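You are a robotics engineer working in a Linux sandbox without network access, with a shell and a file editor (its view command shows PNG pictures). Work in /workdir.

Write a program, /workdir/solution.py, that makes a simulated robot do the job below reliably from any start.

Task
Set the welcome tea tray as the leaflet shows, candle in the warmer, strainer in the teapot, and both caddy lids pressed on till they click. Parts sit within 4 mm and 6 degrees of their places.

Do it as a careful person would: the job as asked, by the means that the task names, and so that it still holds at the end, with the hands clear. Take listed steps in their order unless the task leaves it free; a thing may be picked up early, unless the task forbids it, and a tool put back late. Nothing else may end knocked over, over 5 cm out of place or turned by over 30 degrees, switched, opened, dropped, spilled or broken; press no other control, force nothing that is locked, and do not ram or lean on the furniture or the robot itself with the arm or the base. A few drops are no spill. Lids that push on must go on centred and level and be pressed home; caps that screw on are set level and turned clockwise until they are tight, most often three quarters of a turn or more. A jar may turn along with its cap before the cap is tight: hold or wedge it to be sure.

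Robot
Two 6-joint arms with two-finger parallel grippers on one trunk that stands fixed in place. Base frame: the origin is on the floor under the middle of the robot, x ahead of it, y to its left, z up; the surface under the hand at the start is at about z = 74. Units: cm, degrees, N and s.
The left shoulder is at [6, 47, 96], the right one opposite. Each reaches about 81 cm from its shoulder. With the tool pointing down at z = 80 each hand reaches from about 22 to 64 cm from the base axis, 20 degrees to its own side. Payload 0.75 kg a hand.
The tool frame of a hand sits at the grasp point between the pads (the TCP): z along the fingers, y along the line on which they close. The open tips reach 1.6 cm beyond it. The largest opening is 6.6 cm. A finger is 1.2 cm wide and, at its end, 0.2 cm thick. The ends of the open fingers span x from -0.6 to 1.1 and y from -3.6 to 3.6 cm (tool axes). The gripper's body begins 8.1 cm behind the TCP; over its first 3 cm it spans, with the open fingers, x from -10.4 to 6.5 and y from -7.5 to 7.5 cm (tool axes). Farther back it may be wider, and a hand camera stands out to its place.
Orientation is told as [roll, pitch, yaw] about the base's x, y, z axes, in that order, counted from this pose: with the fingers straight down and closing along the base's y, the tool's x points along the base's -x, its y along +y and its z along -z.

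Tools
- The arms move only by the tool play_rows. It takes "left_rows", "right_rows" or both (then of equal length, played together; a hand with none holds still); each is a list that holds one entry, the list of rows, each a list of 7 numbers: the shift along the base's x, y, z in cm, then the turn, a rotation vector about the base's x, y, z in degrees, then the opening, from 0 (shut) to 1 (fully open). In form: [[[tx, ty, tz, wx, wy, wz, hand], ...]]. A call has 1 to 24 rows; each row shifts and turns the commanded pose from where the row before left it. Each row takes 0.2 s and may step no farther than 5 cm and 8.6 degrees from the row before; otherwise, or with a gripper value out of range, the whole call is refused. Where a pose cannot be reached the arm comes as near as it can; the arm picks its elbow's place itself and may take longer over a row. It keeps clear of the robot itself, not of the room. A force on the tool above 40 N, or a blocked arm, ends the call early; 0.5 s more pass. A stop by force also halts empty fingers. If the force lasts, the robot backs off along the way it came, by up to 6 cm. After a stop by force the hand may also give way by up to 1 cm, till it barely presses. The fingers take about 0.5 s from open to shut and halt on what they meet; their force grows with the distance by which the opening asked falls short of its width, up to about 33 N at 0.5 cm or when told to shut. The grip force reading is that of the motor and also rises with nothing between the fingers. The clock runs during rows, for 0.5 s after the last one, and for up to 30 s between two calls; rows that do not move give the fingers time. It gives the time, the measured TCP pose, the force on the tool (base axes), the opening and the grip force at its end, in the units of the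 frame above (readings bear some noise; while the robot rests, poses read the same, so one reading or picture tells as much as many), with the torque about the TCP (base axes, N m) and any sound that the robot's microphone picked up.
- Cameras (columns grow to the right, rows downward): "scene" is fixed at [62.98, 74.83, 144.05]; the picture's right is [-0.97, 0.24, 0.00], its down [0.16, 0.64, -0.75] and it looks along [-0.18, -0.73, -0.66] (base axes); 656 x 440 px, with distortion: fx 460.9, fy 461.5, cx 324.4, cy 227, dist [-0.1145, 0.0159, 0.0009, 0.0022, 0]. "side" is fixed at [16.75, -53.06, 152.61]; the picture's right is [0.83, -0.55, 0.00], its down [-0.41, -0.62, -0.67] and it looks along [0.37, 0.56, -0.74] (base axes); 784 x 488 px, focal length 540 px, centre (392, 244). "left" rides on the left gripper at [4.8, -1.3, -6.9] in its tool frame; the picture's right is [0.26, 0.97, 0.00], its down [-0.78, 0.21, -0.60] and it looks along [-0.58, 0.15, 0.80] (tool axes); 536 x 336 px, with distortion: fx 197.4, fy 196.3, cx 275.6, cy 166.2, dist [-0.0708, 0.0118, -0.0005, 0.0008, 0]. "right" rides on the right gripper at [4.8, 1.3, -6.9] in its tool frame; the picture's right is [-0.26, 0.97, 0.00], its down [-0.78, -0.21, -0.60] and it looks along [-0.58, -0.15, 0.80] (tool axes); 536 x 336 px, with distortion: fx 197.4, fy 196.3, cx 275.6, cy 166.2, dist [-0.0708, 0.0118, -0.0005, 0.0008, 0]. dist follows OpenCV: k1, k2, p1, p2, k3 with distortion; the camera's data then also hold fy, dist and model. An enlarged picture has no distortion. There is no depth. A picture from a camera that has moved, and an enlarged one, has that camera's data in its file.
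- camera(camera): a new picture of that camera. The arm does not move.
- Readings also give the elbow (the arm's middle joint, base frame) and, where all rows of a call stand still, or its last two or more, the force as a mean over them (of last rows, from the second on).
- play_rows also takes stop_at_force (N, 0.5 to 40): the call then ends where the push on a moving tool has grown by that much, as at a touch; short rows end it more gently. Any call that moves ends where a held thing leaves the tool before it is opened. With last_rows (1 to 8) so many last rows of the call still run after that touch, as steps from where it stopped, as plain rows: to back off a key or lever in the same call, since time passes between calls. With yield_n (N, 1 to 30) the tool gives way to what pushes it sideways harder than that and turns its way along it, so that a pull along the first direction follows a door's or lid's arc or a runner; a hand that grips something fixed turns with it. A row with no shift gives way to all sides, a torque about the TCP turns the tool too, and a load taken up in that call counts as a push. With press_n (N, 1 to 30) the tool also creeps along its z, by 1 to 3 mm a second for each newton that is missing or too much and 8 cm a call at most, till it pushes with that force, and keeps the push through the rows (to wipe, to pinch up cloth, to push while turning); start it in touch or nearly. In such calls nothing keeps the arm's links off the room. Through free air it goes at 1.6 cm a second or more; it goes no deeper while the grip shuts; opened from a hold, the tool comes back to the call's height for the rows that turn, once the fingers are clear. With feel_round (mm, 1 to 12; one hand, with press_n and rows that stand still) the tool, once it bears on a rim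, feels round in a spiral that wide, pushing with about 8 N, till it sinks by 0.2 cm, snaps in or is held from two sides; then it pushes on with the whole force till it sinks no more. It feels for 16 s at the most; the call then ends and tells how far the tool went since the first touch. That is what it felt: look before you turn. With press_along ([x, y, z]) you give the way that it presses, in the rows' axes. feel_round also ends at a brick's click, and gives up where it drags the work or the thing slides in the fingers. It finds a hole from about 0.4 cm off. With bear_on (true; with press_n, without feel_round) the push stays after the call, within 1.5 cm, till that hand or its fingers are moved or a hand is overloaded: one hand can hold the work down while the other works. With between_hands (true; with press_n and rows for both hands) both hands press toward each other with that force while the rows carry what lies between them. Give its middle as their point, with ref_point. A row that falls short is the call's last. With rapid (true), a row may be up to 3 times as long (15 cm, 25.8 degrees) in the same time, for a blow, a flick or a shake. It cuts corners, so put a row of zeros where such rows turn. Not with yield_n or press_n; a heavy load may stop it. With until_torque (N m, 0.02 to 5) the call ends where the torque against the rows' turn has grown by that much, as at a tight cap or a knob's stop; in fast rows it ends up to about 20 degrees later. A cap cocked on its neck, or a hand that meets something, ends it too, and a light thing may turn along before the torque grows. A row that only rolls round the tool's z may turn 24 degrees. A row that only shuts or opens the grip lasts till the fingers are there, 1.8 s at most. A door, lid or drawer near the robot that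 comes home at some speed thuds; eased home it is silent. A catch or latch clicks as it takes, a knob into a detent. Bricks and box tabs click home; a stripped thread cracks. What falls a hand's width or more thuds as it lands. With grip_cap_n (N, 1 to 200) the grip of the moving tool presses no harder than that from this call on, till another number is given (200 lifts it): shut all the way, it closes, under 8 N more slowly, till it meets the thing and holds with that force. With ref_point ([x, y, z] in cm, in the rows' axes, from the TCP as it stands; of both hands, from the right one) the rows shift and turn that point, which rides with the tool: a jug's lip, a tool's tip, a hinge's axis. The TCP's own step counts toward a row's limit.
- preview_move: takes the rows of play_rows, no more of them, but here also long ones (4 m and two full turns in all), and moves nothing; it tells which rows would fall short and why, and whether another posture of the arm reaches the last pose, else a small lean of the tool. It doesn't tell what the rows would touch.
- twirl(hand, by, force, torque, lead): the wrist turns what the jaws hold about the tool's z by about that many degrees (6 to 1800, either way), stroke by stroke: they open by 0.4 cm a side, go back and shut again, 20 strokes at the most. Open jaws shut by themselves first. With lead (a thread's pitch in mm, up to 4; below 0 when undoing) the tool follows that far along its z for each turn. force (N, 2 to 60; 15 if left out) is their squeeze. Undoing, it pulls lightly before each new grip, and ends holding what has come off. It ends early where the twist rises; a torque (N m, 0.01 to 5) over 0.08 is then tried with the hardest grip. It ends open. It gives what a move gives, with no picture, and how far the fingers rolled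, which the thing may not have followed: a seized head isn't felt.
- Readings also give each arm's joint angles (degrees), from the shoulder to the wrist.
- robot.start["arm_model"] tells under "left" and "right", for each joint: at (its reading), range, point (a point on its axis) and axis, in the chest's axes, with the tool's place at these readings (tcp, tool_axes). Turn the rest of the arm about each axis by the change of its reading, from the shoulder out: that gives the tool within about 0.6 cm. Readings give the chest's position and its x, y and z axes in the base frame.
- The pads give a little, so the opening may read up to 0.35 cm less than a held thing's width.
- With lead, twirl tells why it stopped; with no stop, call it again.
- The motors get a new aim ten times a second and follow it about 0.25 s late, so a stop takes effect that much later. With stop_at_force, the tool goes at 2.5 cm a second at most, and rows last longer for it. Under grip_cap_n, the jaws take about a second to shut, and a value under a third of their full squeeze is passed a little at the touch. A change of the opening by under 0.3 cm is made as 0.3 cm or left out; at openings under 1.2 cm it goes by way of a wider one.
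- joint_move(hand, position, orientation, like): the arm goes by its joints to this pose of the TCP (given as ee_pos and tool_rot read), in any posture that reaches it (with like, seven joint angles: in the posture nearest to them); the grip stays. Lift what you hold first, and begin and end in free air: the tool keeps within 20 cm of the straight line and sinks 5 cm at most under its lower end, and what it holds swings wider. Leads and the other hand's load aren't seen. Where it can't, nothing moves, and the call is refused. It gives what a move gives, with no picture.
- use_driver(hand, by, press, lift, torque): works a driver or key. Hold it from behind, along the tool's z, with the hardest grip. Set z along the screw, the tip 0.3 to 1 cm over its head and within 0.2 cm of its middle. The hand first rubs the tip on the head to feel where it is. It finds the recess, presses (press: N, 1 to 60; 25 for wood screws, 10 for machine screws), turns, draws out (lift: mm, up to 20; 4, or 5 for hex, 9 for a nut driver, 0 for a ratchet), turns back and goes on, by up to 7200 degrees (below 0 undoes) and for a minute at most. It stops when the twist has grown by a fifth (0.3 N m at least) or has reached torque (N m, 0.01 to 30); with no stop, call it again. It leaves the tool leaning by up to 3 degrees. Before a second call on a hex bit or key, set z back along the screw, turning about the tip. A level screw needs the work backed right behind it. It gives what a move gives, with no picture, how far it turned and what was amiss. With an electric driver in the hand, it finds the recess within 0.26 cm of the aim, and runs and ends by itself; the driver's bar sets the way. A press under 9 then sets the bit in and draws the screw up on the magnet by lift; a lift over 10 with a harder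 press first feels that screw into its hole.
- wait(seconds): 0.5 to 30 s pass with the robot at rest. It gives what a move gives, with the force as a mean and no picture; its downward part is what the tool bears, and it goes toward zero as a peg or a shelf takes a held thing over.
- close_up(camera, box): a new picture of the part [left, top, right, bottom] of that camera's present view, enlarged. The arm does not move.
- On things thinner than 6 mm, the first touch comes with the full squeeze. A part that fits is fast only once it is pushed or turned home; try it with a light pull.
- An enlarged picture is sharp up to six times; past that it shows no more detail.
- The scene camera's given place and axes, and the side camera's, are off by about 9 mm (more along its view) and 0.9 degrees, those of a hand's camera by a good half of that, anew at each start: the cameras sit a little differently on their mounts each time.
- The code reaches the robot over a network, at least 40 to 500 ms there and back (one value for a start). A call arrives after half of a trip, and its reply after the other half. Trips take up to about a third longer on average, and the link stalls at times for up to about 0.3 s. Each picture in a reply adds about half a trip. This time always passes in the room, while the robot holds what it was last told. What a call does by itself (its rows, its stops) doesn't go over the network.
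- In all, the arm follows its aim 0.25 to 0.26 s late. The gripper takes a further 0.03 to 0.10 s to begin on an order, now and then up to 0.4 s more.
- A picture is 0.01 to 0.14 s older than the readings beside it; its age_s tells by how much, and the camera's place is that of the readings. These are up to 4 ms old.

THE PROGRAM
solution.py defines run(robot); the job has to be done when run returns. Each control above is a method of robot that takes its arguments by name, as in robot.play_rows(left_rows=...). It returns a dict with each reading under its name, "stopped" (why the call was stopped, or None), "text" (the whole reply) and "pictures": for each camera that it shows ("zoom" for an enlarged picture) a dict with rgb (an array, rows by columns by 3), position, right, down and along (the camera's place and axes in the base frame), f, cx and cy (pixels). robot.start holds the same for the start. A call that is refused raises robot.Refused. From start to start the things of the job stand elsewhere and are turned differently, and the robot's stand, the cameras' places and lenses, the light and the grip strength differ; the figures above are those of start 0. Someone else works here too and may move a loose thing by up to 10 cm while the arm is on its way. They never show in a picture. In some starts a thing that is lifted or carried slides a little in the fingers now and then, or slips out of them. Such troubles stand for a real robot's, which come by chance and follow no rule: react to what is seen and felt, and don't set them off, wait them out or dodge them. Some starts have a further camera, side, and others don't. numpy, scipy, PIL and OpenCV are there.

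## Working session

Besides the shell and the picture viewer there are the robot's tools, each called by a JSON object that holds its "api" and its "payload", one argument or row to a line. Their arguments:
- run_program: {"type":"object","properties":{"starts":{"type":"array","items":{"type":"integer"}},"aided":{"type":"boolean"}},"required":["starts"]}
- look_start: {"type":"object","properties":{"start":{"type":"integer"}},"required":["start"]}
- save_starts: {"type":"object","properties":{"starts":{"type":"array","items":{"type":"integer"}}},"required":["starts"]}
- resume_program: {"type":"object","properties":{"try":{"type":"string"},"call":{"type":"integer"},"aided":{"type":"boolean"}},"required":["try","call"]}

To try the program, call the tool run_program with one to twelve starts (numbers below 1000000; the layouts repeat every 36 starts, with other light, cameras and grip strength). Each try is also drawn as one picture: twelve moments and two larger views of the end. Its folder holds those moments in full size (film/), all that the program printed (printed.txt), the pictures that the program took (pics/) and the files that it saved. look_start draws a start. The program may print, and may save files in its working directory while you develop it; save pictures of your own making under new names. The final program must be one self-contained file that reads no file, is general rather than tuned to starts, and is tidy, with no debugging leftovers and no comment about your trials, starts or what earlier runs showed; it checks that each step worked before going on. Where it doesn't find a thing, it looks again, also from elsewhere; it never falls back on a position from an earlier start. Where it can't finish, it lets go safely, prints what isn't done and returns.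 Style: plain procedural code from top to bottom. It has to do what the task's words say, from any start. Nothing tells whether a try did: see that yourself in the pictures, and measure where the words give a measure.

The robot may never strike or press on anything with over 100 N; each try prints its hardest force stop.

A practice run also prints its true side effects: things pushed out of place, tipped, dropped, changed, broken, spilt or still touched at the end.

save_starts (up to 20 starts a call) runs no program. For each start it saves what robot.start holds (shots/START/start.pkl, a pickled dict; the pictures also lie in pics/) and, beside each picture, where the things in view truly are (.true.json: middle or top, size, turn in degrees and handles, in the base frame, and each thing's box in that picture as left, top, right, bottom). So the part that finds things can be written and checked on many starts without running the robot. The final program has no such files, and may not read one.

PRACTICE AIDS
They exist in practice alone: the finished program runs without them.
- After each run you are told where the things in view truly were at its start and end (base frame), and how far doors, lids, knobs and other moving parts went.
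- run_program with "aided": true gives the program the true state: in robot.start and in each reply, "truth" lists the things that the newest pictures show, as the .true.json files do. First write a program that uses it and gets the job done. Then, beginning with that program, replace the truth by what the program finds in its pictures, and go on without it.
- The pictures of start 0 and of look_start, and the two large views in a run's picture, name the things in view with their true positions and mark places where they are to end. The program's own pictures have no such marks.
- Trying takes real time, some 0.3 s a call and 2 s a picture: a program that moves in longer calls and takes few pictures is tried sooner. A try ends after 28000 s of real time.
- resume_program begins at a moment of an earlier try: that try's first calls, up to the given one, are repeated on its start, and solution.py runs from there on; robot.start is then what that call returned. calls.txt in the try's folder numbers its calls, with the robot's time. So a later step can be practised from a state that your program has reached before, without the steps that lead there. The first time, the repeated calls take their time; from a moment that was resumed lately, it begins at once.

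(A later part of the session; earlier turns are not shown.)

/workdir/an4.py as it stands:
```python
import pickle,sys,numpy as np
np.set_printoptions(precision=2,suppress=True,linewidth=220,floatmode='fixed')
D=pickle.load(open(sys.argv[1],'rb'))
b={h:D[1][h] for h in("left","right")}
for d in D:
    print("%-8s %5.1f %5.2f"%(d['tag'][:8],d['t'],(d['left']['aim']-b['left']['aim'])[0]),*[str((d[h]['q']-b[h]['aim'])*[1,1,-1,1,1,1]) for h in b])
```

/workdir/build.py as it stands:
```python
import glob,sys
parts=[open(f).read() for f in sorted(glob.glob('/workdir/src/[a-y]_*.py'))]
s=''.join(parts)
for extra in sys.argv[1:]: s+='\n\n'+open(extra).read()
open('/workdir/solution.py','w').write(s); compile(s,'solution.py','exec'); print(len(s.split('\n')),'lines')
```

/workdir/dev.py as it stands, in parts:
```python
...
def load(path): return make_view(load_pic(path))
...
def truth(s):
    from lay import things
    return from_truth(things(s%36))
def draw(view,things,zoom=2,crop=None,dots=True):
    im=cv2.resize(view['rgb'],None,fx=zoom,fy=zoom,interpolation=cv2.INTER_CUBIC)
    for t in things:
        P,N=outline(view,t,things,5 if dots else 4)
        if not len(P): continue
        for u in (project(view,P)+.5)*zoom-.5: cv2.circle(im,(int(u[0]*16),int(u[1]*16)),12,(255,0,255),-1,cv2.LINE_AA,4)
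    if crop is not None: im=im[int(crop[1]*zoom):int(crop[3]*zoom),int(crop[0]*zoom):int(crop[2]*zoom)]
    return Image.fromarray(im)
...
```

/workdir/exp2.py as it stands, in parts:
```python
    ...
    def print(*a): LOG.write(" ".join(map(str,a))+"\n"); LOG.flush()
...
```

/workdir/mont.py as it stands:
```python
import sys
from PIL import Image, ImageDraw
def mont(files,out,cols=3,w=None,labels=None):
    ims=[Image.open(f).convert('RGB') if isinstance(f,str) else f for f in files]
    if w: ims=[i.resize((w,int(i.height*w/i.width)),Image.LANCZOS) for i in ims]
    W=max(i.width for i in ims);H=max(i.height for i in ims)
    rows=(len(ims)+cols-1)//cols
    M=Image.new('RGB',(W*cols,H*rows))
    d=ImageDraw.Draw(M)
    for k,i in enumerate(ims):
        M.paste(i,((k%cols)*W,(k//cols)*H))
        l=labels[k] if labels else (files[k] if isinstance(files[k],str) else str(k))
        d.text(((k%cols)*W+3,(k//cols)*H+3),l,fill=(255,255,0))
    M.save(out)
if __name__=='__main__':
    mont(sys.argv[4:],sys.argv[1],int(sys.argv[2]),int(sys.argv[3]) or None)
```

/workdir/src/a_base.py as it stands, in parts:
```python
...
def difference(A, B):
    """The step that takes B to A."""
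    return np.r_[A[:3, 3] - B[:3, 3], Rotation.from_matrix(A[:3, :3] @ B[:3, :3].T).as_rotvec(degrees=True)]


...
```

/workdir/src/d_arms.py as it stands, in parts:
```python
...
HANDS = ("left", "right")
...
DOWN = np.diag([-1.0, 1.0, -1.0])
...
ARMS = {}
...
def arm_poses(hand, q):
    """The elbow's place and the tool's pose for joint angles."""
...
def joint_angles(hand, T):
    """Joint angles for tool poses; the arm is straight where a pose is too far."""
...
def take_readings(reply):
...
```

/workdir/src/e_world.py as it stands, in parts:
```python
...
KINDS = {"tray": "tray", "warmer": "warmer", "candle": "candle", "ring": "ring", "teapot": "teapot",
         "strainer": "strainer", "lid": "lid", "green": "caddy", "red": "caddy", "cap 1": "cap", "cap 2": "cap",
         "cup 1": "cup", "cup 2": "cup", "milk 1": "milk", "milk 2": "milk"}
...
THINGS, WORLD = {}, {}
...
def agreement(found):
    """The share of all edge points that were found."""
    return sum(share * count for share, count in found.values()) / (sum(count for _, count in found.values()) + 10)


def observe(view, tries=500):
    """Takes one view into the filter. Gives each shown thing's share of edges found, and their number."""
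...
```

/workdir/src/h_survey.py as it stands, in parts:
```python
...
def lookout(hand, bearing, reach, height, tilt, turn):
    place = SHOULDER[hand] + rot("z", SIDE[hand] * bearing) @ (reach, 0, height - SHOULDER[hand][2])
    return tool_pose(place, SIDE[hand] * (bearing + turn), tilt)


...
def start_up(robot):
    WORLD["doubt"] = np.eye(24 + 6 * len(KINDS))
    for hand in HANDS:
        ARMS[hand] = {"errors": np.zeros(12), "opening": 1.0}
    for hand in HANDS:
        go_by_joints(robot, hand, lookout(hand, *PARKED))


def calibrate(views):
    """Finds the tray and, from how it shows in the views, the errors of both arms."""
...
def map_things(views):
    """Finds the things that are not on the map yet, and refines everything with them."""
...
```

```bash
cd /workdir; cat > an5b.py <<'EOF'
from dev import *
np.set_printoptions(precision=2,suppress=True,linewidth=220,floatmode='fixed')
D=pickle.load(open(sys.argv[1],'rb'))
def jac(h,q):
    P=arm_poses(h,q+np.vstack([np.zeros(6),.01*np.eye(6)]))[1]
    J=np.array([difference(T,P[0]) for T in P[1:]]).T/.01
    J[:3]*=0.01*180/np.pi; return J
for d in D[int(sys.argv[2]):int(sys.argv[3])]:
    tau=jac('right',d['q']).T@np.r_[d['f'],d['m']]
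    print('%-9s'%d['tag'],d['q'],tau)
EOF
python3 an5b.py runs/011_start1/D.pkl 0 50;python3 an5b.py runs/011_start1/D.pkl 96 144
```

```text
tiny      [24.97 37.27 56.80 -0.28 70.99 -0.57] [-0.66  2.16  4.15 -0.19  2.91 -0.00]
tiny      [24.98 37.32 56.70 -0.27 71.02 -0.57] [-0.09  1.66  3.85  0.01  2.84 -0.03]
tiny      [24.98 37.32 56.69 -0.27 71.02 -0.56] [ 0.01  1.49  3.49  0.05  2.57 -0.04]
tiny      [24.98 37.32 56.67 -0.27 71.01 -0.56] [-0.24  1.05  3.29 -0.03  2.61  0.01]
tiny      [24.99 37.34 56.60 -0.28 71.01 -0.50] [0.13 1.58 3.30 0.12 2.38 0.01]
tiny      [25.00 37.34 56.59 -0.28 71.01 -0.50] [-0.09  0.69  2.68  0.01  2.19  0.02]
tiny      [25.00 37.35 56.58 -0.28 71.00 -0.49] [-0.39  1.13  2.70 -0.08  2.02 -0.02]
tiny      [25.00 37.34 56.58 -0.28 71.00 -0.49] [-0.02  0.82  2.62  0.02  2.09 -0.04]
tiny      [25.01 37.36 56.54 -0.28 70.97 -0.49] [-0.56  0.58  2.25 -0.15  1.86 -0.00]
tiny      [25.01 37.37 56.53 -0.28 70.96 -0.49] [-0.89  0.60  2.02 -0.27  1.62  0.03]
tiny      [25.02 37.37 56.52 -0.28 70.96 -0.49] [-0.59  0.80  2.31 -0.15  1.80  0.01]
tiny      [25.01 37.39 56.52 -0.28 70.95 -0.49] [-0.60  0.79  2.37 -0.16  1.89  0.02]
0.2mm     [25.01 37.39 56.52 -0.28 70.95 -0.49] [-0.24  0.37  1.63 -0.04  1.37  0.01]
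0.2mm     [25.02 37.40 56.51 -0.28 70.94 -0.49] [-0.26  0.20  1.85 -0.07  1.65 -0.01]
0.2mm     [25.04 37.43 56.45 -0.31 70.96 -0.51] [-0.48  0.82  2.32 -0.15  1.81 -0.04]
0.2mm     [25.04 37.43 56.44 -0.31 70.96 -0.51] [-0.19  0.37  1.78 -0.06  1.51 -0.04]
0.2mm     [25.04 37.44 56.44 -0.31 70.95 -0.51] [ 0.40  0.48  1.91  0.16  1.57 -0.02]
0.2mm     [25.05 37.44 56.43 -0.31 70.95 -0.51] [0.20 0.49 1.79 0.13 1.47 0.02]
0.2mm     [25.06 37.43 56.43 -0.33 70.95 -0.50] [ 0.13  0.69  2.58  0.07  2.03 -0.01]
0.2mm     [25.07 37.44 56.42 -0.33 70.94 -0.50] [-0.58  0.56  2.11 -0.13  1.76  0.04]
0.2mm     [25.07 37.45 56.42 -0.32 70.84 -0.50] [-0.01 -0.02  0.50  0.03  0.48 -0.02]
0.2mm     [25.07 37.46 56.42 -0.32 70.84 -0.50] [-0.26 -0.42  0.01 -0.04  0.23  0.02]
0.2mm     [25.08 37.46 56.42 -0.32 70.83 -0.50] [-0.06 -0.44  0.20  0.03  0.39  0.03]
0.2mm     [25.08 37.47 56.42 -0.32 70.83 -0.50] [-0.34  0.27  0.46 -0.09  0.31  0.02]
1mm       [25.08 37.52 56.33 -0.32 70.96 -0.50] [-0.28  0.92  1.68 -0.06  1.09  0.02]
1mm       [25.08 37.52 56.33 -0.32 70.96 -0.50] [ 0.17  1.07  2.74  0.07  2.03 -0.02]
1mm       [25.07 37.52 56.30 -0.32 71.12 -0.50] [-0.29  1.36  3.73 -0.08  2.78 -0.01]
1mm       [25.08 37.52 56.30 -0.32 71.02 -0.50] [0.27 0.41 1.49 0.13 1.25 0.04]
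1mm       [25.08 37.55 56.22 -0.32 71.14 -0.50] [-0.33  1.23  3.12 -0.09  2.29 -0.03]
1mm       [25.08 37.54 56.22 -0.32 71.14 -0.50] [0.02 0.57 1.83 0.05 1.48 0.03]
1mm       [25.08 37.55 56.20 -0.32 71.13 -0.50] [-0.07  1.04  2.68  0.02  1.97  0.00]
1mm       [25.08 37.55 56.20 -0.32 71.10 -0.50] [-0.08  0.84  2.06 -0.05  1.56 -0.01]
1mm       [25.09 37.56 56.19 -0.32 71.10 -0.49] [-0.24  0.51  1.90 -0.07  1.57 -0.01]
1mm       [25.09 37.56 56.19 -0.32 71.09 -0.50] [ 0.15  0.08  1.61  0.07  1.50 -0.03]
1mm       [25.09 37.60 56.12 -0.32 71.17 -0.49] [-0.61  1.96  3.71 -0.17  2.48  0.02]
1mm       [25.09 37.60 56.11 -0.32 71.16 -0.49] [0.20 0.48 1.97 0.11 1.66 0.04]
1mm+0     [25.10 37.61 56.11 -0.32 71.16 -0.49] [ 0.25 -0.02  0.19  0.13  0.24 -0.01]
1mm+0     [25.10 37.62 56.12 -0.32 71.04 -0.49] [-0.45 -0.12  0.56 -0.08  0.62  0.03]
1mm+0     [25.10 37.62 56.13 -0.32 71.06 -0.49] [0.66 0.68 1.62 0.23 1.14 0.03]
1mm+0     [25.10 37.62 56.13 -0.32 71.06 -0.49] [ 0.22 -0.48 -0.09  0.09  0.19  0.00]
1mm+0     [25.10 37.63 56.10 -0.32 71.22 -0.49] [-0.37  1.17  3.37 -0.12  2.54  0.01]
1mm+0     [25.10 37.65 56.06 -0.32 71.15 -0.49] [-0.14  0.82  1.93 -0.03  1.50  0.03]
1mm+0     [25.10 37.66 56.03 -0.32 71.21 -0.49] [ 0.29  0.96  2.88  0.07  2.18 -0.03]
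1mm+0     [25.10 37.66 56.05 -0.32 71.05 -0.49] [-0.12 -0.22 -0.25 -0.04 -0.09 -0.02]
1mm+0     [25.11 37.67 56.03 -0.32 71.13 -0.49] [ 0.04  0.29  1.55 -0.00  1.23 -0.02]
1mm+0     [25.11 37.67 56.03 -0.32 71.13 -0.49] [ 0.06 -0.90 -0.22  0.03  0.29 -0.02]
1mm+0     [25.11 37.71 56.00 -0.31 71.13 -0.49] [-0.48  0.15  0.76 -0.15  0.61 -0.02]
1mm+0     [25.12 37.71 56.00 -0.32 71.13 -0.52] [-0.28 -0.53 -0.01 -0.05  0.29  0.01]
1mm/5     [25.13 37.71 56.03 -0.32 71.06 -0.52] [ 0.36 -1.03 -1.68  0.12 -1.01 -0.03]
1mm/5     [25.14 37.72 56.03 -0.37 71.06 -0.50] [-0.05 -1.05 -0.31  0.02  0.26 -0.01]
3cm       [25.21 38.02 50.37 -0.38 76.81 -0.49] [0.35 1.50 3.11 0.13 2.31 0.05]
3cm       [25.18 37.90 55.40 -0.38 71.24 -0.49] [ 0.87 -1.30 -2.11  0.32 -1.31  0.07]
3cm       [25.20 37.99 50.71 -0.38 76.75 -0.50] [0.19 2.23 3.16 0.08 1.97 0.03]
3cm       [25.16 37.92 55.71 -0.39 71.12 -0.50] [ 0.10 -1.86 -2.82  0.02 -1.70  0.02]
3cm       [25.17 38.03 50.10 -0.39 76.85 -0.51] [-0.19  2.21  4.15 -0.04  2.98 -0.00]
3cm       [25.16 37.92 55.32 -0.39 71.16 -0.50] [-0.15 -1.96 -2.19 -0.02 -1.08  0.05]
3cm       [25.19 38.02 50.82 -0.38 76.63 -0.46] [0.15 2.37 3.36 0.07 2.10 0.03]
3cm       [25.16 37.91 55.52 -0.39 71.23 -0.50] [-0.04 -1.58 -2.47 -0.05 -1.49 -0.01]
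3cm       [25.17 38.02 50.69 -0.39 76.72 -0.47] [0.10 2.40 3.51 0.07 2.23 0.03]
3cm       [25.16 37.90 55.40 -0.39 71.13 -0.49] [-0.11 -1.57 -1.85 -0.03 -0.93  0.00]
3cm       [25.17 38.04 50.74 -0.39 76.76 -0.47] [0.05 2.62 3.37 0.06 1.96 0.02]
3cm       [25.15 37.93 55.17 -0.39 71.41 -0.50] [-0.57 -1.48 -2.15 -0.18 -1.26 -0.01]
3cm force [25.19 38.06 50.62 -0.39 76.74 -0.50] [-0.00  1.57  2.86  0.02  2.00 -0.01]
3cm force [25.19 37.89 55.69 -0.38 71.24 -0.49] [ 0.17 -0.79 -1.20  0.05 -0.68 -0.03]
3cm force [25.18 38.05 50.99 -0.39 76.50 -0.50] [-0.20  2.29  3.04 -0.02  1.80  0.02]
3cm force [25.16 37.91 55.60 -0.39 71.03 -0.50] [ 0.32 -1.62 -2.04  0.13 -1.07  0.05]
3cm force [25.18 38.04 50.71 -0.39 76.72 -0.50] [-0.04  1.66  2.81  0.06  1.91  0.06]
3cm force [25.18 37.92 55.50 -0.38 71.12 -0.49] [-0.08 -1.64 -2.08 -0.03 -1.11 -0.02]
3cm force [25.19 38.05 50.62 -0.39 76.74 -0.50] [-0.17  2.32  3.43 -0.02  2.19  0.02]
3cm force [25.17 37.96 55.14 -0.39 71.34 -0.50] [-0.15 -2.09 -2.26 -0.05 -1.07 -0.03]
3cm force [25.18 38.04 50.92 -0.39 76.55 -0.50] [-0.01  2.29  2.76  0.01  1.51  0.03]
3cm force [25.17 37.91 55.90 -0.39 70.93 -0.49] [ 0.22 -1.59 -2.71  0.08 -1.72  0.05]
3cm force [25.18 38.02 50.79 -0.39 76.72 -0.50] [-0.19  1.65  2.63 -0.03  1.72  0.03]
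3cm force [25.16 37.91 55.90 -0.39 70.85 -0.49] [ 0.62 -1.45 -2.38  0.19 -1.48 -0.03]
3cm slow  [25.17 38.03 50.62 -0.39 76.75 -0.51] [ 0.11  2.70  3.59  0.03  2.16 -0.01]
3cm slow  [25.17 37.93 55.42 -0.39 71.15 -0.49] [-0.18 -1.18 -1.99 -0.06 -1.24  0.02]
3cm slow  [25.18 38.06 50.51 -0.39 76.83 -0.50] [-0.42  2.28  3.18 -0.14  1.96 -0.01]
3cm slow  [25.16 37.93 55.21 -0.39 71.32 -0.50] [ 0.06 -1.86 -2.29 -0.00 -1.21 -0.02]
3cm slow  [25.18 38.03 50.48 -0.39 76.81 -0.51] [0.08 1.96 3.43 0.04 2.38 0.05]
3cm slow  [25.16 37.94 55.34 -0.39 71.25 -0.50] [-0.41 -0.96 -1.11 -0.14 -0.53  0.01]
3cm slow  [25.17 38.04 50.82 -0.39 76.74 -0.51] [0.22 1.80 2.72 0.11 1.76 0.06]
3cm slow  [25.17 37.93 55.20 -0.39 71.22 -0.49] [-0.40 -1.58 -1.89 -0.11 -0.97  0.01]
3cm slow  [25.17 38.04 51.09 -0.39 76.51 -0.51] [ 0.15  2.30  2.91  0.03  1.65 -0.01]
3cm slow  [25.17 37.90 55.80 -0.39 71.03 -0.49] [ 0.03 -1.72 -2.55 -0.02 -1.50 -0.04]
3cm slow  [25.18 38.05 50.33 -0.39 76.85 -0.51] [0.14 1.67 3.32 0.05 2.43 0.01]
3cm slow  [25.16 37.95 55.33 -0.39 71.24 -0.50] [ 0.20 -1.81 -2.40  0.04 -1.33 -0.02]
joint     [25.16 37.98 52.68  0.00 76.42 -0.47] [-0.05  2.18  3.17 -0.13  1.97 -0.08]
joint     [25.14 37.93 56.89  0.02 71.21 -0.48] [ 0.45 -2.15 -2.30  0.02 -1.07 -0.11]
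joint     [25.14 38.02 52.53  0.02 76.44 -0.48] [ 0.09  1.75  2.92 -0.11  1.96 -0.09]
joint     [25.13 37.92 56.89  0.02 71.22 -0.49] [-0.18 -1.93 -2.33 -0.16 -1.23 -0.11]
joint     [25.12 38.01 52.62  0.01 76.44 -0.49] [-0.02  2.08  3.09 -0.09  1.92 -0.10]
joint     [25.12 37.93 56.71  0.02 71.32 -0.49] [ 0.39 -1.31 -1.87  0.03 -1.05 -0.09]
joint     [25.13 38.02 52.52  0.01 76.46 -0.49] [ 0.16  1.86  2.96 -0.08  1.91 -0.11]
joint     [25.12 37.93 56.73  0.01 71.26 -0.49] [ 0.31 -1.68 -1.93 -0.06 -0.95 -0.12]
joint     [25.13 38.00 52.68  0.01 76.33 -0.49] [ 0.24  1.79  2.79 -0.05  1.80 -0.13]
joint     [25.11 37.92 56.71  0.01 71.32 -0.49] [-0.18 -1.69 -1.92 -0.14 -0.94 -0.10]
joint     [25.13 38.03 52.79  0.01 76.31 -0.49] [ 0.88  2.00  2.80  0.21  1.71 -0.10]
joint     [25.10 37.95 56.84  0.02 71.25 -0.46] [ 0.45 -1.45 -1.88  0.05 -1.01 -0.10]
```

```bash
cd /workdir; cat > exp6.py <<'EOF'
import json, time, pickle
def run(robot):
    start_up(robot)
    D=[]
    base={"left":joint_angles("left",lookout("left",15,50,95,10,0)),"right":joint_angles("right",lookout("right",20,68,95,35,0))}
    cur={}
    def go(o,tag):
        d=dict(tag=tag)
        for h in HANDS:
            n=base[h]+o*np.array([1,1,-1,1,1,1]); T=arm_poses(h,n)[1]
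            r=take_readings(robot.joint_move(hand=h,position=T[:3,3].tolist(),orientation=Rotation.from_matrix(T[:3,:3]@DOWN).as_euler("xyz",degrees=True).tolist(),like=np.insert(n,2,0).tolist()))
            d[h]=dict(aim=n,q=ARMS[h]["q"].copy(),raw=r[h+"_joint angles"],f=r[h+"_contact_force"]); d["t"]=r["t"]
        D.append(d)
    go(-3,"pre"); go(0,"pre"); go(0,"rest")
    for o in np.arange(.05,.6,.05): go(o,"up")
    for o in np.arange(.45,-2.6,-.1): go(o,"down")
    for o in np.arange(-2.3,1,.25): go(o,"up2")
    for k in range(3):
        go(3,"pre"); go(-.8,"repeat")
    for k in range(3):
        go(3,"pre"); go(0,"repeat"); go(-.8,"repeat2")
    for o in (1,-1,1,-1,2,-2,2,-2): go(o,"swing")
    pickle.dump(D,open("D.pkl","wb"))
EOF
python3 build.py exp6.py
```

```text
1066 lines
```

{"api": "run_program", "payload": {
  "starts": [1]
}}

```text
start 1: the program ran to its end; ended at 142 s after 166 calls; force stops 0; side effects: none; picture: runs/012_start1/film.png
truly, at the start (base frame, cm): welcome tea tray middle [50.8, 6.0, 75.0], turned -90.0 degrees; teapot warmer middle [33.1, 34.7, 76.1], turned -159.0 degrees; warmer candle middle [36.4, 20.9, 74.8], turned 91.0 degrees; steel warmer ring middle [47.3, 30.7, 74.8], turned 91.0 degrees; green teapot middle [59.8, 30.7, 77.7], turned 87.0 degrees; tea strainer middle [31.8, 12.7, 76.5], turned -59.0 degrees; teapot lid middle [37.4, -13.8, 75.5], turned -166.0 degrees; white tea cup middle [54.3, -17.1, 76.6], turned 14.0 degrees; white tea cup middle [63.3, -25.2, 76.6], turned -171.0 degrees; milk portion middle [34.5, -5.9, 75.2], turned 132.0 degrees; milk portion middle [43.3, -21.6, 75.2], turned 2.0 degrees; green tea caddy middle [65.8, -2.6, 77.0], turned -97.0 degrees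; red tea caddy middle [36.5, -22.1, 77.0], turned -44.0 degrees; caddy lid middle [45.9, -15.4, 74.8], turned -91.0 degrees; caddy lid middle [63.2, -15.4, 74.8], turned -41.0 degrees; thin red candle middle [39.3, -39.0, 77.9], turned 90.0 degrees
truly, at the end (base frame, cm): welcome tea tray middle [50.8, 6.0, 75.0], turned -90.0 degrees; teapot warmer middle [33.1, 34.7, 76.1], turned -159.0 degrees; warmer candle middle [36.4, 20.9, 74.8], turned 91.0 degrees; steel warmer ring middle [47.3, 30.7, 74.8], turned 91.0 degrees; green teapot middle [59.8, 30.7, 77.7], turned 87.0 degrees; tea strainer middle [31.8, 12.7, 76.5], turned -59.0 degrees; teapot lid middle [37.4, -13.8, 75.5], turned -166.0 degrees; white tea cup middle [54.3, -17.1, 76.6], turned 14.0 degrees; white tea cup middle [63.3, -25.2, 76.6], turned -171.0 degrees; milk portion middle [34.5, -5.9, 75.2], turned 132.0 degrees; milk portion middle [43.3, -21.6, 75.2], turned 2.0 degrees; green tea caddy middle [65.8, -2.6, 77.0], turned -97.0 degrees; red tea caddy middle [36.5, -22.1, 77.0], turned -44.0 degrees; caddy lid middle [45.9, -15.4, 74.8], turned -91.0 degrees; caddy lid middle [63.2, -15.4, 74.8], turned -41.0 degrees; leaf sprig middle [52.3, 47.0, 76.4], turned -96.0 degrees
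```

```bash
cd /workdir; sed -i "s/str((d\[h\]\['q'\]-b\[h\]\['aim'\])/str((d[h]['q']-d[h]['aim'])/" an4.py; python3 an4.py runs/012_start1/D.pkl
```

```text
pre        6.8 -3.00 [-0.19  0.43 -1.09  0.11  0.35  0.21] [-0.05  0.82 -0.78  0.10  0.74  0.11]
pre        8.6  0.00 [-0.11  0.30 -1.31 -0.20 -0.30 -0.57] [ 0.12  0.75 -0.92 -0.27  0.26 -0.19]
rest      10.3  0.00 [-0.09  0.54 -0.89 -0.19  0.14  0.03] [ 0.13  0.85 -0.70 -0.20  0.35 -0.20]
up        11.9  0.05 [-0.14  0.54 -0.85 -0.24  0.12 -0.02] [ 0.08  0.82 -0.68 -0.26  0.33 -0.06]
up        13.6  0.10 [-0.17  0.50 -0.87 -0.29  0.06 -0.10] [ 0.03  0.80 -0.69 -0.31  0.25 -0.11]
up        15.2  0.15 [-0.22  0.49 -0.86 -0.34  0.03 -0.15] [-0.00  0.78 -0.68 -0.35  0.23 -0.03]
up        16.9  0.20 [-0.24  0.49 -0.87 -0.40 -0.03 -0.18] [-0.07  1.05 -0.21  0.00  0.73 -0.08]
up        18.5  0.25 [-0.30  0.59 -0.75 -0.05  0.32 -0.22] [-0.12  1.00 -0.27 -0.02  0.61 -0.13]
up        20.1  0.30 [-0.33  0.56 -0.73 -0.09  0.27 -0.26] [-0.13  0.93 -0.33 -0.08  0.38 -0.17]
up        21.8  0.35 [-0.37  0.58 -0.74 -0.14  0.23 -0.31] [-0.18  0.92 -0.36 -0.13  0.33 -0.22]
up        23.4  0.40 [-0.32  0.54 -0.73 -0.20  0.18 -0.26] [-0.21  0.89 -0.41 -0.19  0.27 -0.20]
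up        25.1  0.45 [-0.27  0.53 -0.73 -0.27  0.13 -0.15] [-0.26  0.88 -0.43  0.04  0.18 -0.24]
up        26.7  0.50 [-0.30  0.48 -0.76 -0.31  0.07 -0.19] [-0.30  0.83 -0.49  0.00  0.13 -0.20]
up        28.3  0.55 [-0.23  0.46 -0.75 -0.36  0.01 -0.14] [-0.30  0.78 -0.56 -0.04  0.09 -0.23]
down      29.9  0.45 [-0.12  0.57 -0.64 -0.26  0.10 -0.03] [-0.17  0.94 -0.37  0.05  0.25 -0.12]
down      31.6  0.35 [-0.01  0.67 -0.53 -0.15  0.20  0.07] [-0.06  1.05 -0.27  0.25  0.44 -0.04]
down      33.2  0.25 [ 0.08  0.78 -0.42 -0.05  0.29  0.17] [ 0.02  1.15 -0.43  0.03 -0.10  0.06]
down      34.8  0.15 [ 0.19  0.93 -0.27  0.05  0.46  0.17] [ 0.12  1.25 -0.43  0.13 -0.00  0.16]
down      36.5  0.05 [ 0.28  0.99 -0.27  0.09  0.03  0.18] [ 0.21  1.36 -0.35  0.23  0.10  0.25]
down      38.1 -0.05 [ 0.25  1.10 -0.20  0.16  0.16  0.07] [ 0.22  1.45 -0.46  0.23  0.14  0.26]
down      39.7 -0.15 [ 0.29  1.19 -0.14 -0.16  0.22  0.17] [ 0.25  1.56 -0.33  0.25  0.49  0.25]
down      41.4 -0.25 [ 0.38  1.29 -0.05 -0.15  0.32  0.25] [ 0.24  1.59 -0.58  0.25  0.02  0.28]
down      43.0 -0.35 [ 0.35  1.38  0.03 -0.04  0.43  0.17] [ 0.24  1.71 -0.38  0.34  0.31  0.25]
down      44.6 -0.45 [0.35 1.46 0.06 0.07 0.34 0.07] [ 0.18  1.78 -0.34  0.38  0.18  0.07]
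down      46.2 -0.55 [0.31 1.56 0.14 0.13 0.44 0.06] [ 0.23  1.87 -0.24  0.37  0.29  0.08]
down      47.9 -0.65 [0.29 1.62 0.17 0.25 0.53 0.05] [ 0.23  1.96 -0.15  0.46  0.32  0.06]
down      49.5 -0.75 [ 0.35  1.68 -0.16  0.06  0.03  0.08] [ 0.17  2.06 -0.05  0.45  0.40 -0.05]
down      51.1 -0.85 [ 0.33  1.79 -0.06  0.16  0.12  0.07] [ 0.22  2.10  0.03  0.46  0.51 -0.14]
down      52.8 -0.95 [ 0.31  1.86 -0.02  0.25  0.20  0.03] [ 0.21  2.18  0.12  0.17  0.72 -0.15]
down      54.4 -1.05 [ 0.33  1.84 -0.04  0.12  0.22  0.04] [ 0.29  2.26  0.23  0.18  0.83 -0.04]
down      56.0 -1.15 [0.34 1.96 0.07 0.17 0.30 0.05] [ 0.27  2.27 -0.46  0.24  0.02 -0.05]
down      57.7 -1.25 [ 0.24  1.98  0.05  0.28  0.32 -0.05] [ 0.19  2.32 -0.37  0.36  0.19 -0.14]
down      59.3 -1.35 [ 0.34  2.01  0.10  0.16  0.34 -0.02] [ 0.25  2.34 -0.34  0.05  0.12 -0.02]
down      60.9 -1.45 [ 0.29  2.06  0.16  0.27  0.43 -0.04] [ 0.33  2.42 -0.24  0.08  0.23  0.09]
down      62.5 -1.55 [ 0.32  2.03  0.22  0.12  0.55 -0.06] [ 0.25  2.48 -0.15  0.17  0.20  0.08]
down      64.2 -1.65 [ 0.32  2.07  0.26  0.18  0.62 -0.12] [ 0.18  2.38 -0.15  0.29  0.30 -0.04]
down      65.8 -1.75 [ 0.25  2.16  0.33  0.09  0.63 -0.11] [ 0.17  2.47 -0.04  0.45  0.39 -0.04]
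down      67.4 -1.85 [ 0.36  1.88 -0.04  0.05  0.21 -0.05] [ 0.16  2.39 -0.18  0.59  0.22 -0.11]
down      69.1 -1.95 [ 0.25  1.94 -0.05  0.17  0.23 -0.12] [ 0.22  2.07 -0.67  0.16 -0.18 -0.05]
down      70.7 -2.05 [ 0.32  2.00  0.05 -0.04  0.32 -0.02] [ 0.28  2.15 -0.59  0.24 -0.06  0.04]
down      72.3 -2.15 [ 0.31  2.05  0.13 -0.04  0.45  0.09] [ 0.16  2.25 -0.45  0.36  0.22 -0.13]
down      74.0 -2.25 [0.26 2.02 0.13 0.14 0.41 0.06] [ 0.18  2.32 -0.37  0.46  0.31 -0.14]
down      75.6 -2.35 [ 0.25  1.81 -0.06  0.27  0.27 -0.10] [ 0.16  2.38 -0.28  0.56  0.43 -0.24]
down      77.2 -2.45 [ 0.33  1.86 -0.03  0.16  0.30 -0.01] [ 0.23  2.45 -0.17 -0.14  0.54 -0.03]
down      78.9 -2.55 [ 0.33  1.95  0.05  0.26  0.41 -0.05] [ 0.31  2.49 -0.06 -0.04  0.71  0.07]
up2       80.5 -2.30 [-0.00  1.62 -0.30 -0.01 -0.03 -0.39] [ 0.08  2.22 -0.30 -0.29  0.25  0.05]
up2       82.2 -2.05 [-0.23  1.36 -0.54  0.06  0.11  0.05] [-0.19  1.92 -0.55  0.02  0.18 -0.15]
up2       83.8 -1.80 [-0.31  1.14 -0.73 -0.09 -0.01 -0.30] [-0.20  1.65 -0.81 -0.27 -0.05 -0.16]
up2       85.4 -1.55 [-0.30  0.86 -0.95 -0.32  0.22 -0.33] [-0.23  1.36 -1.05 -0.32 -0.10 -0.05]
up2       87.0 -1.30 [-0.39  0.65 -1.01 -0.08 -0.01 -0.40] [-0.20  1.16 -0.81 -0.39  0.33  0.02]
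up2       88.7 -1.05 [-0.33  0.47 -1.13 -0.25 -0.11 -0.26] [-0.16  0.93 -0.47 -0.45  0.51  0.06]
up2       90.3 -0.80 [-0.33  0.61 -0.86 -0.18  0.24 -0.17] [-0.25  0.81 -0.65 -0.19  0.32 -0.09]
up2       92.0 -0.55 [-0.25  0.41 -1.06 -0.42  0.04 -0.15] [-0.27  0.86 -0.64 -0.25  0.59 -0.13]
up2       93.6 -0.30 [-0.37  0.29 -1.10 -0.19 -0.23 -0.19] [-0.27  0.62 -0.87  0.01 -0.07 -0.06]
up2       95.3 -0.05 [-0.36  0.35 -1.23 -0.13 -0.19 -0.22] [-0.42  0.89 -0.68  0.34  0.43 -0.25]
up2       96.9  0.20 [-0.40  0.53 -0.90 -0.09  0.15 -0.28] [-0.23  0.62 -0.93  0.03  0.18 -0.57]
up2       98.5  0.45 [-0.30  0.36 -1.15 -0.34 -0.09 -0.15] [-0.33  0.69 -1.06 -0.05  0.01 -0.56]
up2      100.2  0.70 [-0.33  0.53 -0.89 -0.28  0.15 -0.16] [-0.24  0.68 -1.02 -0.20  0.10 -0.41]
up2      101.8  0.95 [-0.12  0.38 -1.07 -0.51 -0.07  0.07] [-0.21  0.68 -0.95 -0.34  0.21 -0.34]
pre      103.5  3.00 [-0.08  0.38 -1.13 -0.39 -0.10  0.04] [ 0.04  0.71 -0.94 -0.38  0.20 -0.48]
repeat   105.3 -0.80 [0.07 2.10 0.33 0.09 0.56 0.22] [-0.25  2.42  0.07  0.27  0.38  0.31]
pre      107.1  3.00 [ 0.02  0.44 -1.10 -0.29 -0.04 -0.40] [ 0.31  0.52 -1.33 -0.41 -0.12 -0.20]
repeat   108.8 -0.80 [-0.05  2.06  0.26  0.41  0.50  0.10] [-0.30  2.39 -0.02  0.52  0.37  0.30]
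pre      110.6  3.00 [-0.08  0.39 -1.18 -0.23 -0.04 -0.31] [ 0.23  0.62 -1.20 -0.28 -0.03 -0.19]
repeat   112.4 -0.80 [0.03 2.23 0.59 0.19 0.88 0.13] [-0.26  2.80  0.83  0.20  0.93  0.41]
pre      114.2  3.00 [-0.05  0.51 -1.05 -0.30 -0.08 -0.49] [ 0.23  0.24 -1.90 -0.18 -0.55 -0.37]
repeat   116.0  0.00 [-0.03  2.04  0.21  0.30  0.44  0.12] [-0.19  2.53  0.10  0.29  0.36  0.32]
repeat2  117.6 -0.80 [0.26 2.02 0.11 0.20 0.35 0.00] [ 0.20  2.60  0.39  0.42  0.58 -0.06]
pre      119.4  3.00 [-0.04  0.45 -1.07 -0.23 -0.02 -0.39] [ 0.32  0.18 -2.01 -0.48 -0.71 -0.16]
repeat   121.2  0.00 [0.02 2.04 0.19 0.24 0.38 0.35] [-0.17  2.54  0.11  0.30  0.33  0.42]
repeat2  122.8 -0.80 [0.32 2.20 0.43 0.21 0.76 0.02] [ 0.16  2.33 -0.19  0.41  0.23 -0.07]
pre      124.6  3.00 [-0.08  0.42 -1.10 -0.19 -0.13 -0.28] [ 0.09  0.23 -1.82  0.10 -0.53 -0.79]
repeat   126.3  0.00 [ 0.07  1.79 -0.30  0.11 -0.12  0.41] [-0.26  2.51  0.08  0.54  0.48  0.03]
repeat2  128.0 -0.80 [0.41 1.94 0.00 0.02 0.27 0.51] [ 0.41  2.57  0.30 -0.19  0.64  0.64]
swing    129.7  1.00 [-0.19  0.39 -1.26 -0.32 -0.34 -0.28] [-0.20  0.73 -1.31 -0.09 -0.33 -0.50]
swing    131.5 -1.00 [0.12 2.00 0.11 0.21 0.36 0.08] [-0.04  2.60  0.18  0.40  0.48  0.12]
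swing    133.2  1.00 [-0.12  0.54 -0.90 -0.40  0.17 -0.08] [-0.03  0.64 -1.02 -0.00  0.17 -0.49]
swing    135.0 -1.00 [ 0.28  1.99  0.14 -0.10  0.36  0.31] [0.04 2.66 0.58 0.22 0.95 0.11]
swing    136.7  2.00 [-0.14  0.41 -1.17 -0.22 -0.16 -0.40] [ 0.23  0.84 -0.81 -0.49  0.16 -0.08]
swing    138.5 -2.00 [-0.00  2.04  0.32  0.22  0.55  0.42] [-0.32  2.63  0.50  0.51  0.74  0.20]
swing    140.3  2.00 [-0.08  0.47 -1.00 -0.19  0.04 -0.57] [ 0.32  0.49 -1.37 -0.38 -0.17 -0.39]
swing    142.1 -2.00 [0.01 1.94 0.13 0.19 0.34 0.20] [-0.39  2.63  0.51  0.61  0.83  0.03]
```

```bash
cd /workdir; cat > t_survey.py <<'EOF'
from dev import *
def load_survey(d):
    meta=pickle.load(open(d+'/views.pkl','rb'))
    files=[f for f in sorted(glob.glob(d+'/pics/*.png')) if not os.path.basename(f).startswith('000')]
    views=[]
    for m,f in zip(meta,files):
        v=load(f); v.update(m); v['file']=f; views.append(v)
    THINGS.clear(); WORLD.clear(); WORLD["doubt"]=np.eye(24+6*len(KINDS))
    for h in HANDS: ARMS[h]={"errors":np.zeros(12),"opening":1.0,"width":6.6}
    return views
def compare(s):
    out=[]
    for t in truth(s):
        c=[o for o in THINGS.values() if o['kind']==t['kind'] and (t['kind']!='caddy' or o['name']==t['name'])]
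        if not c: out.append(t['name']+':MISSING'); continue
        o=min(c,key=lambda o:np.linalg.norm((o['pose']-t['pose'])[:3,3])); d=difference(o['pose'],t['pose'])
        out.append('%s %.2f,%.2f'%(t['name'],d[0],d[1])+(' y%.1f'%d[5] if t['kind'] in('tray','teapot') else ''))
    return ' | '.join(out)
if __name__=='__main__':
  for d in sys.argv[1:]:
    s=int(d.split('start')[1]); views=load_survey(d)
    t0=time.process_time(); calibrate(views); t1=time.process_time()
    print(d,'cal %.1f s'%(t1-t0),*[ARMS[h]['errors'][:6] for h in HANDS])
    map_things(views); t2=time.process_time()
    print('  map %.1f s'%(t2-t1),*[ARMS[h]['errors'][:6] for h in HANDS]); print('  ',compare(s))
    print('  ',np.array([agreement(observe(v)) for v in views]))
    ims=[]
    for k,v in enumerate(views): draw(v,list(THINGS.values()),1).save('/tmp/v%d.png'%k); ims.append('/tmp/v%d.png'%k)
    c=cv2.resize(WORLD['clutter'][::-1,::-1]*255,(536,336),interpolation=cv2.INTER_NEAREST); cv2.imwrite('/tmp/c.png',c)
    mont(ims+['/tmp/c.png'],'/tmp/survey%d.png'%s,3,536)
EOF
export OMP_NUM_THREADS=1 OPENBLAS_NUM_THREADS=1; python3 t_survey.py runs/009_start1
```

```text
runs/009_start1 cal 6.6 s [-1.7  -0.55  0.11  4.07 -1.35 -3.83] [-0.55 -0.67  0.26 -0.81 -1.22  2.9 ]
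  map 5.4 s [-1.61 -0.13 -0.61  3.91 -0.83 -3.76] [-0.35 -0.48 -0.   -0.96 -1.01  3.28]
   tray 0.79,-0.27 y-0.0 | warmer 0.77,-0.20 | candle 0.75,-0.23 | ring 0.79,-0.18 | teapot 0.87,-0.20 y0.1 | strainer 0.70,-0.20 | lid 0.75,-0.38 | cup 1 0.74,-0.44 | cup 2 0.76,-0.53 | milk 1 0.72,-0.40 | milk 2 0.79,-0.38 | green 0.94,-0.35 | red 0.72,-0.49 | cap 1 0.73,-0.38 | cap 2 0.82,-0.41
   [0.86 0.84 0.86 0.85 0.87 0.86 0.78 0.81 0.86 0.82 0.8  0.88 0.75 0.75]
```

```bash
cd /workdir; export OMP_NUM_THREADS=1 OPENBLAS_NUM_THREADS=1; python3 t_survey.py runs/009_start5 runs/009_start12 runs/009_start19 > /tmp/a.txt & python3 t_survey.py runs/009_start28 runs/009_start33; wait; cat /tmp/a.txt
```

```text
runs/009_start28 cal 6.9 s [-0.6  -0.93  0.17  0.75  0.61  1.1 ] [-0.56 -0.67  0.38  0.84  0.88  5.34]
  map 5.7 s [-0.49 -0.8   0.46  0.76  0.04  1.29] [-0.69 -0.58  0.32  0.88  0.94  5.26]
   tray -0.04,-0.11 y-0.3 | warmer -0.04,0.12 | candle 0.01,0.06 | ring 0.05,0.05 | teapot 0.14,0.02 y-0.6 | strainer -0.11,-0.01 | lid -0.06,0.04 | cup 1 -0.09,-0.12 | cup 2 0.04,-0.22 | milk 1 -0.15,-0.19 | milk 2 -0.13,-0.23 | green -0.14,-0.17 | red -0.07,-0.21 | cap 1 -0.16,-0.21 | cap 2 0.08,-0.35
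   [0.79 0.83 0.86 0.83 0.85 0.75 0.78 0.87 0.87 0.84 0.89 0.87 0.89 0.88]
runs/009_start33 cal 6.8 s [-2.05 -0.4  -0.19  4.4  -0.03  0.63] [-0.3  -0.2  -0.2  -1.85  0.75  1.3 ]
  map 5.5 s [-1.77 -0.41 -0.15  4.44  0.09  1.17] [-0.06 -0.26 -0.08 -1.96  0.76  1.44]
   tray 0.30,-0.46 y-0.4 | warmer 0.37,-0.30 | candle 0.42,-0.62 | ring 0.44,-0.38 | teapot 0.46,-0.41 y-0.7 | strainer 0.35,-0.34 | lid 0.19,-0.50 | cup 1 0.09,-0.55 | cup 2 0.16,-0.70 | milk 1 0.19,-0.52 | milk 2 0.23,-0.65 | green 0.19,-0.61 | red 0.22,-0.56 | cap 1 0.37,-0.59 | cap 2 0.31,-0.39
   [0.72 0.74 0.81 0.76 0.81 0.7  0.73 0.85 0.84 0.73 0.8  0.85 0.83 0.8 ]
runs/009_start5 cal 6.9 s [ 1.47 -0.04 -0.4  -3.45 -1.11 -2.59] [ 0.21 -0.74 -0.08 -1.86 -0.35 -1.71]
  map 5.4 s [ 1.42  0.21 -0.82 -3.49 -0.8  -2.72] [ 0.06 -0.57  0.11 -1.68 -0.72 -1.7 ]
   tray 0.78,-0.26 y-0.6 | warmer 0.72,-0.08 | candle 0.70,-0.14 | ring 0.83,-0.12 | teapot 0.89,-0.21 y-0.1 | strainer 0.69,-0.13 | lid 0.67,-0.15 | cup 1 0.88,-0.59 | cup 2 0.56,-0.53 | milk 1 0.61,-0.28 | milk 2 1.12,-0.33 | green 0.58,-0.34 | red 0.74,-0.49 | cap 1 0.68,-0.59 | cap 2 0.75,-0.50
   [0.86 0.87 0.87 0.87 0.86 0.88 0.85 0.85 0.87 0.87 0.81 0.85 0.8  0.66]Traceback (most recent call last):
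    s = read(read_bytes)
    cid, pos, length = self.png.read()
                       ~~~~~~~~~~~~~^^
    length = i32(s)
    return unpack_from(">I", c, o)[0]
           ~~~~~~~~~~~^^^^^^^^^^^^
struct.error: unpack_from requires a buffer of at least 4 bytes for unpacking 4 bytes at offset 0 (actual buffer size is 0)

The above exception was the direct cause of the following exception:

Traceback (most recent call last):
  File "/workdir/t_survey.py", line 30, in <module>
    mont(ims+['/tmp/c.png'],'/tmp/survey%d.png'%s,3,536)
    ~~~~^^^^^^^^^^^^^^^^^^^^^^^^^^^^^^^^^^^^^^^^^^^^^^^^
  File "/workdir/mont.py", line 4, in mont
    ims=[Image.open(f).convert('RGB') if isinstance(f,str) else f for f in files]
         ~~~~~~~~~~~~~~~~~~~~~^^^^^^^
OSError: image file is truncated
```

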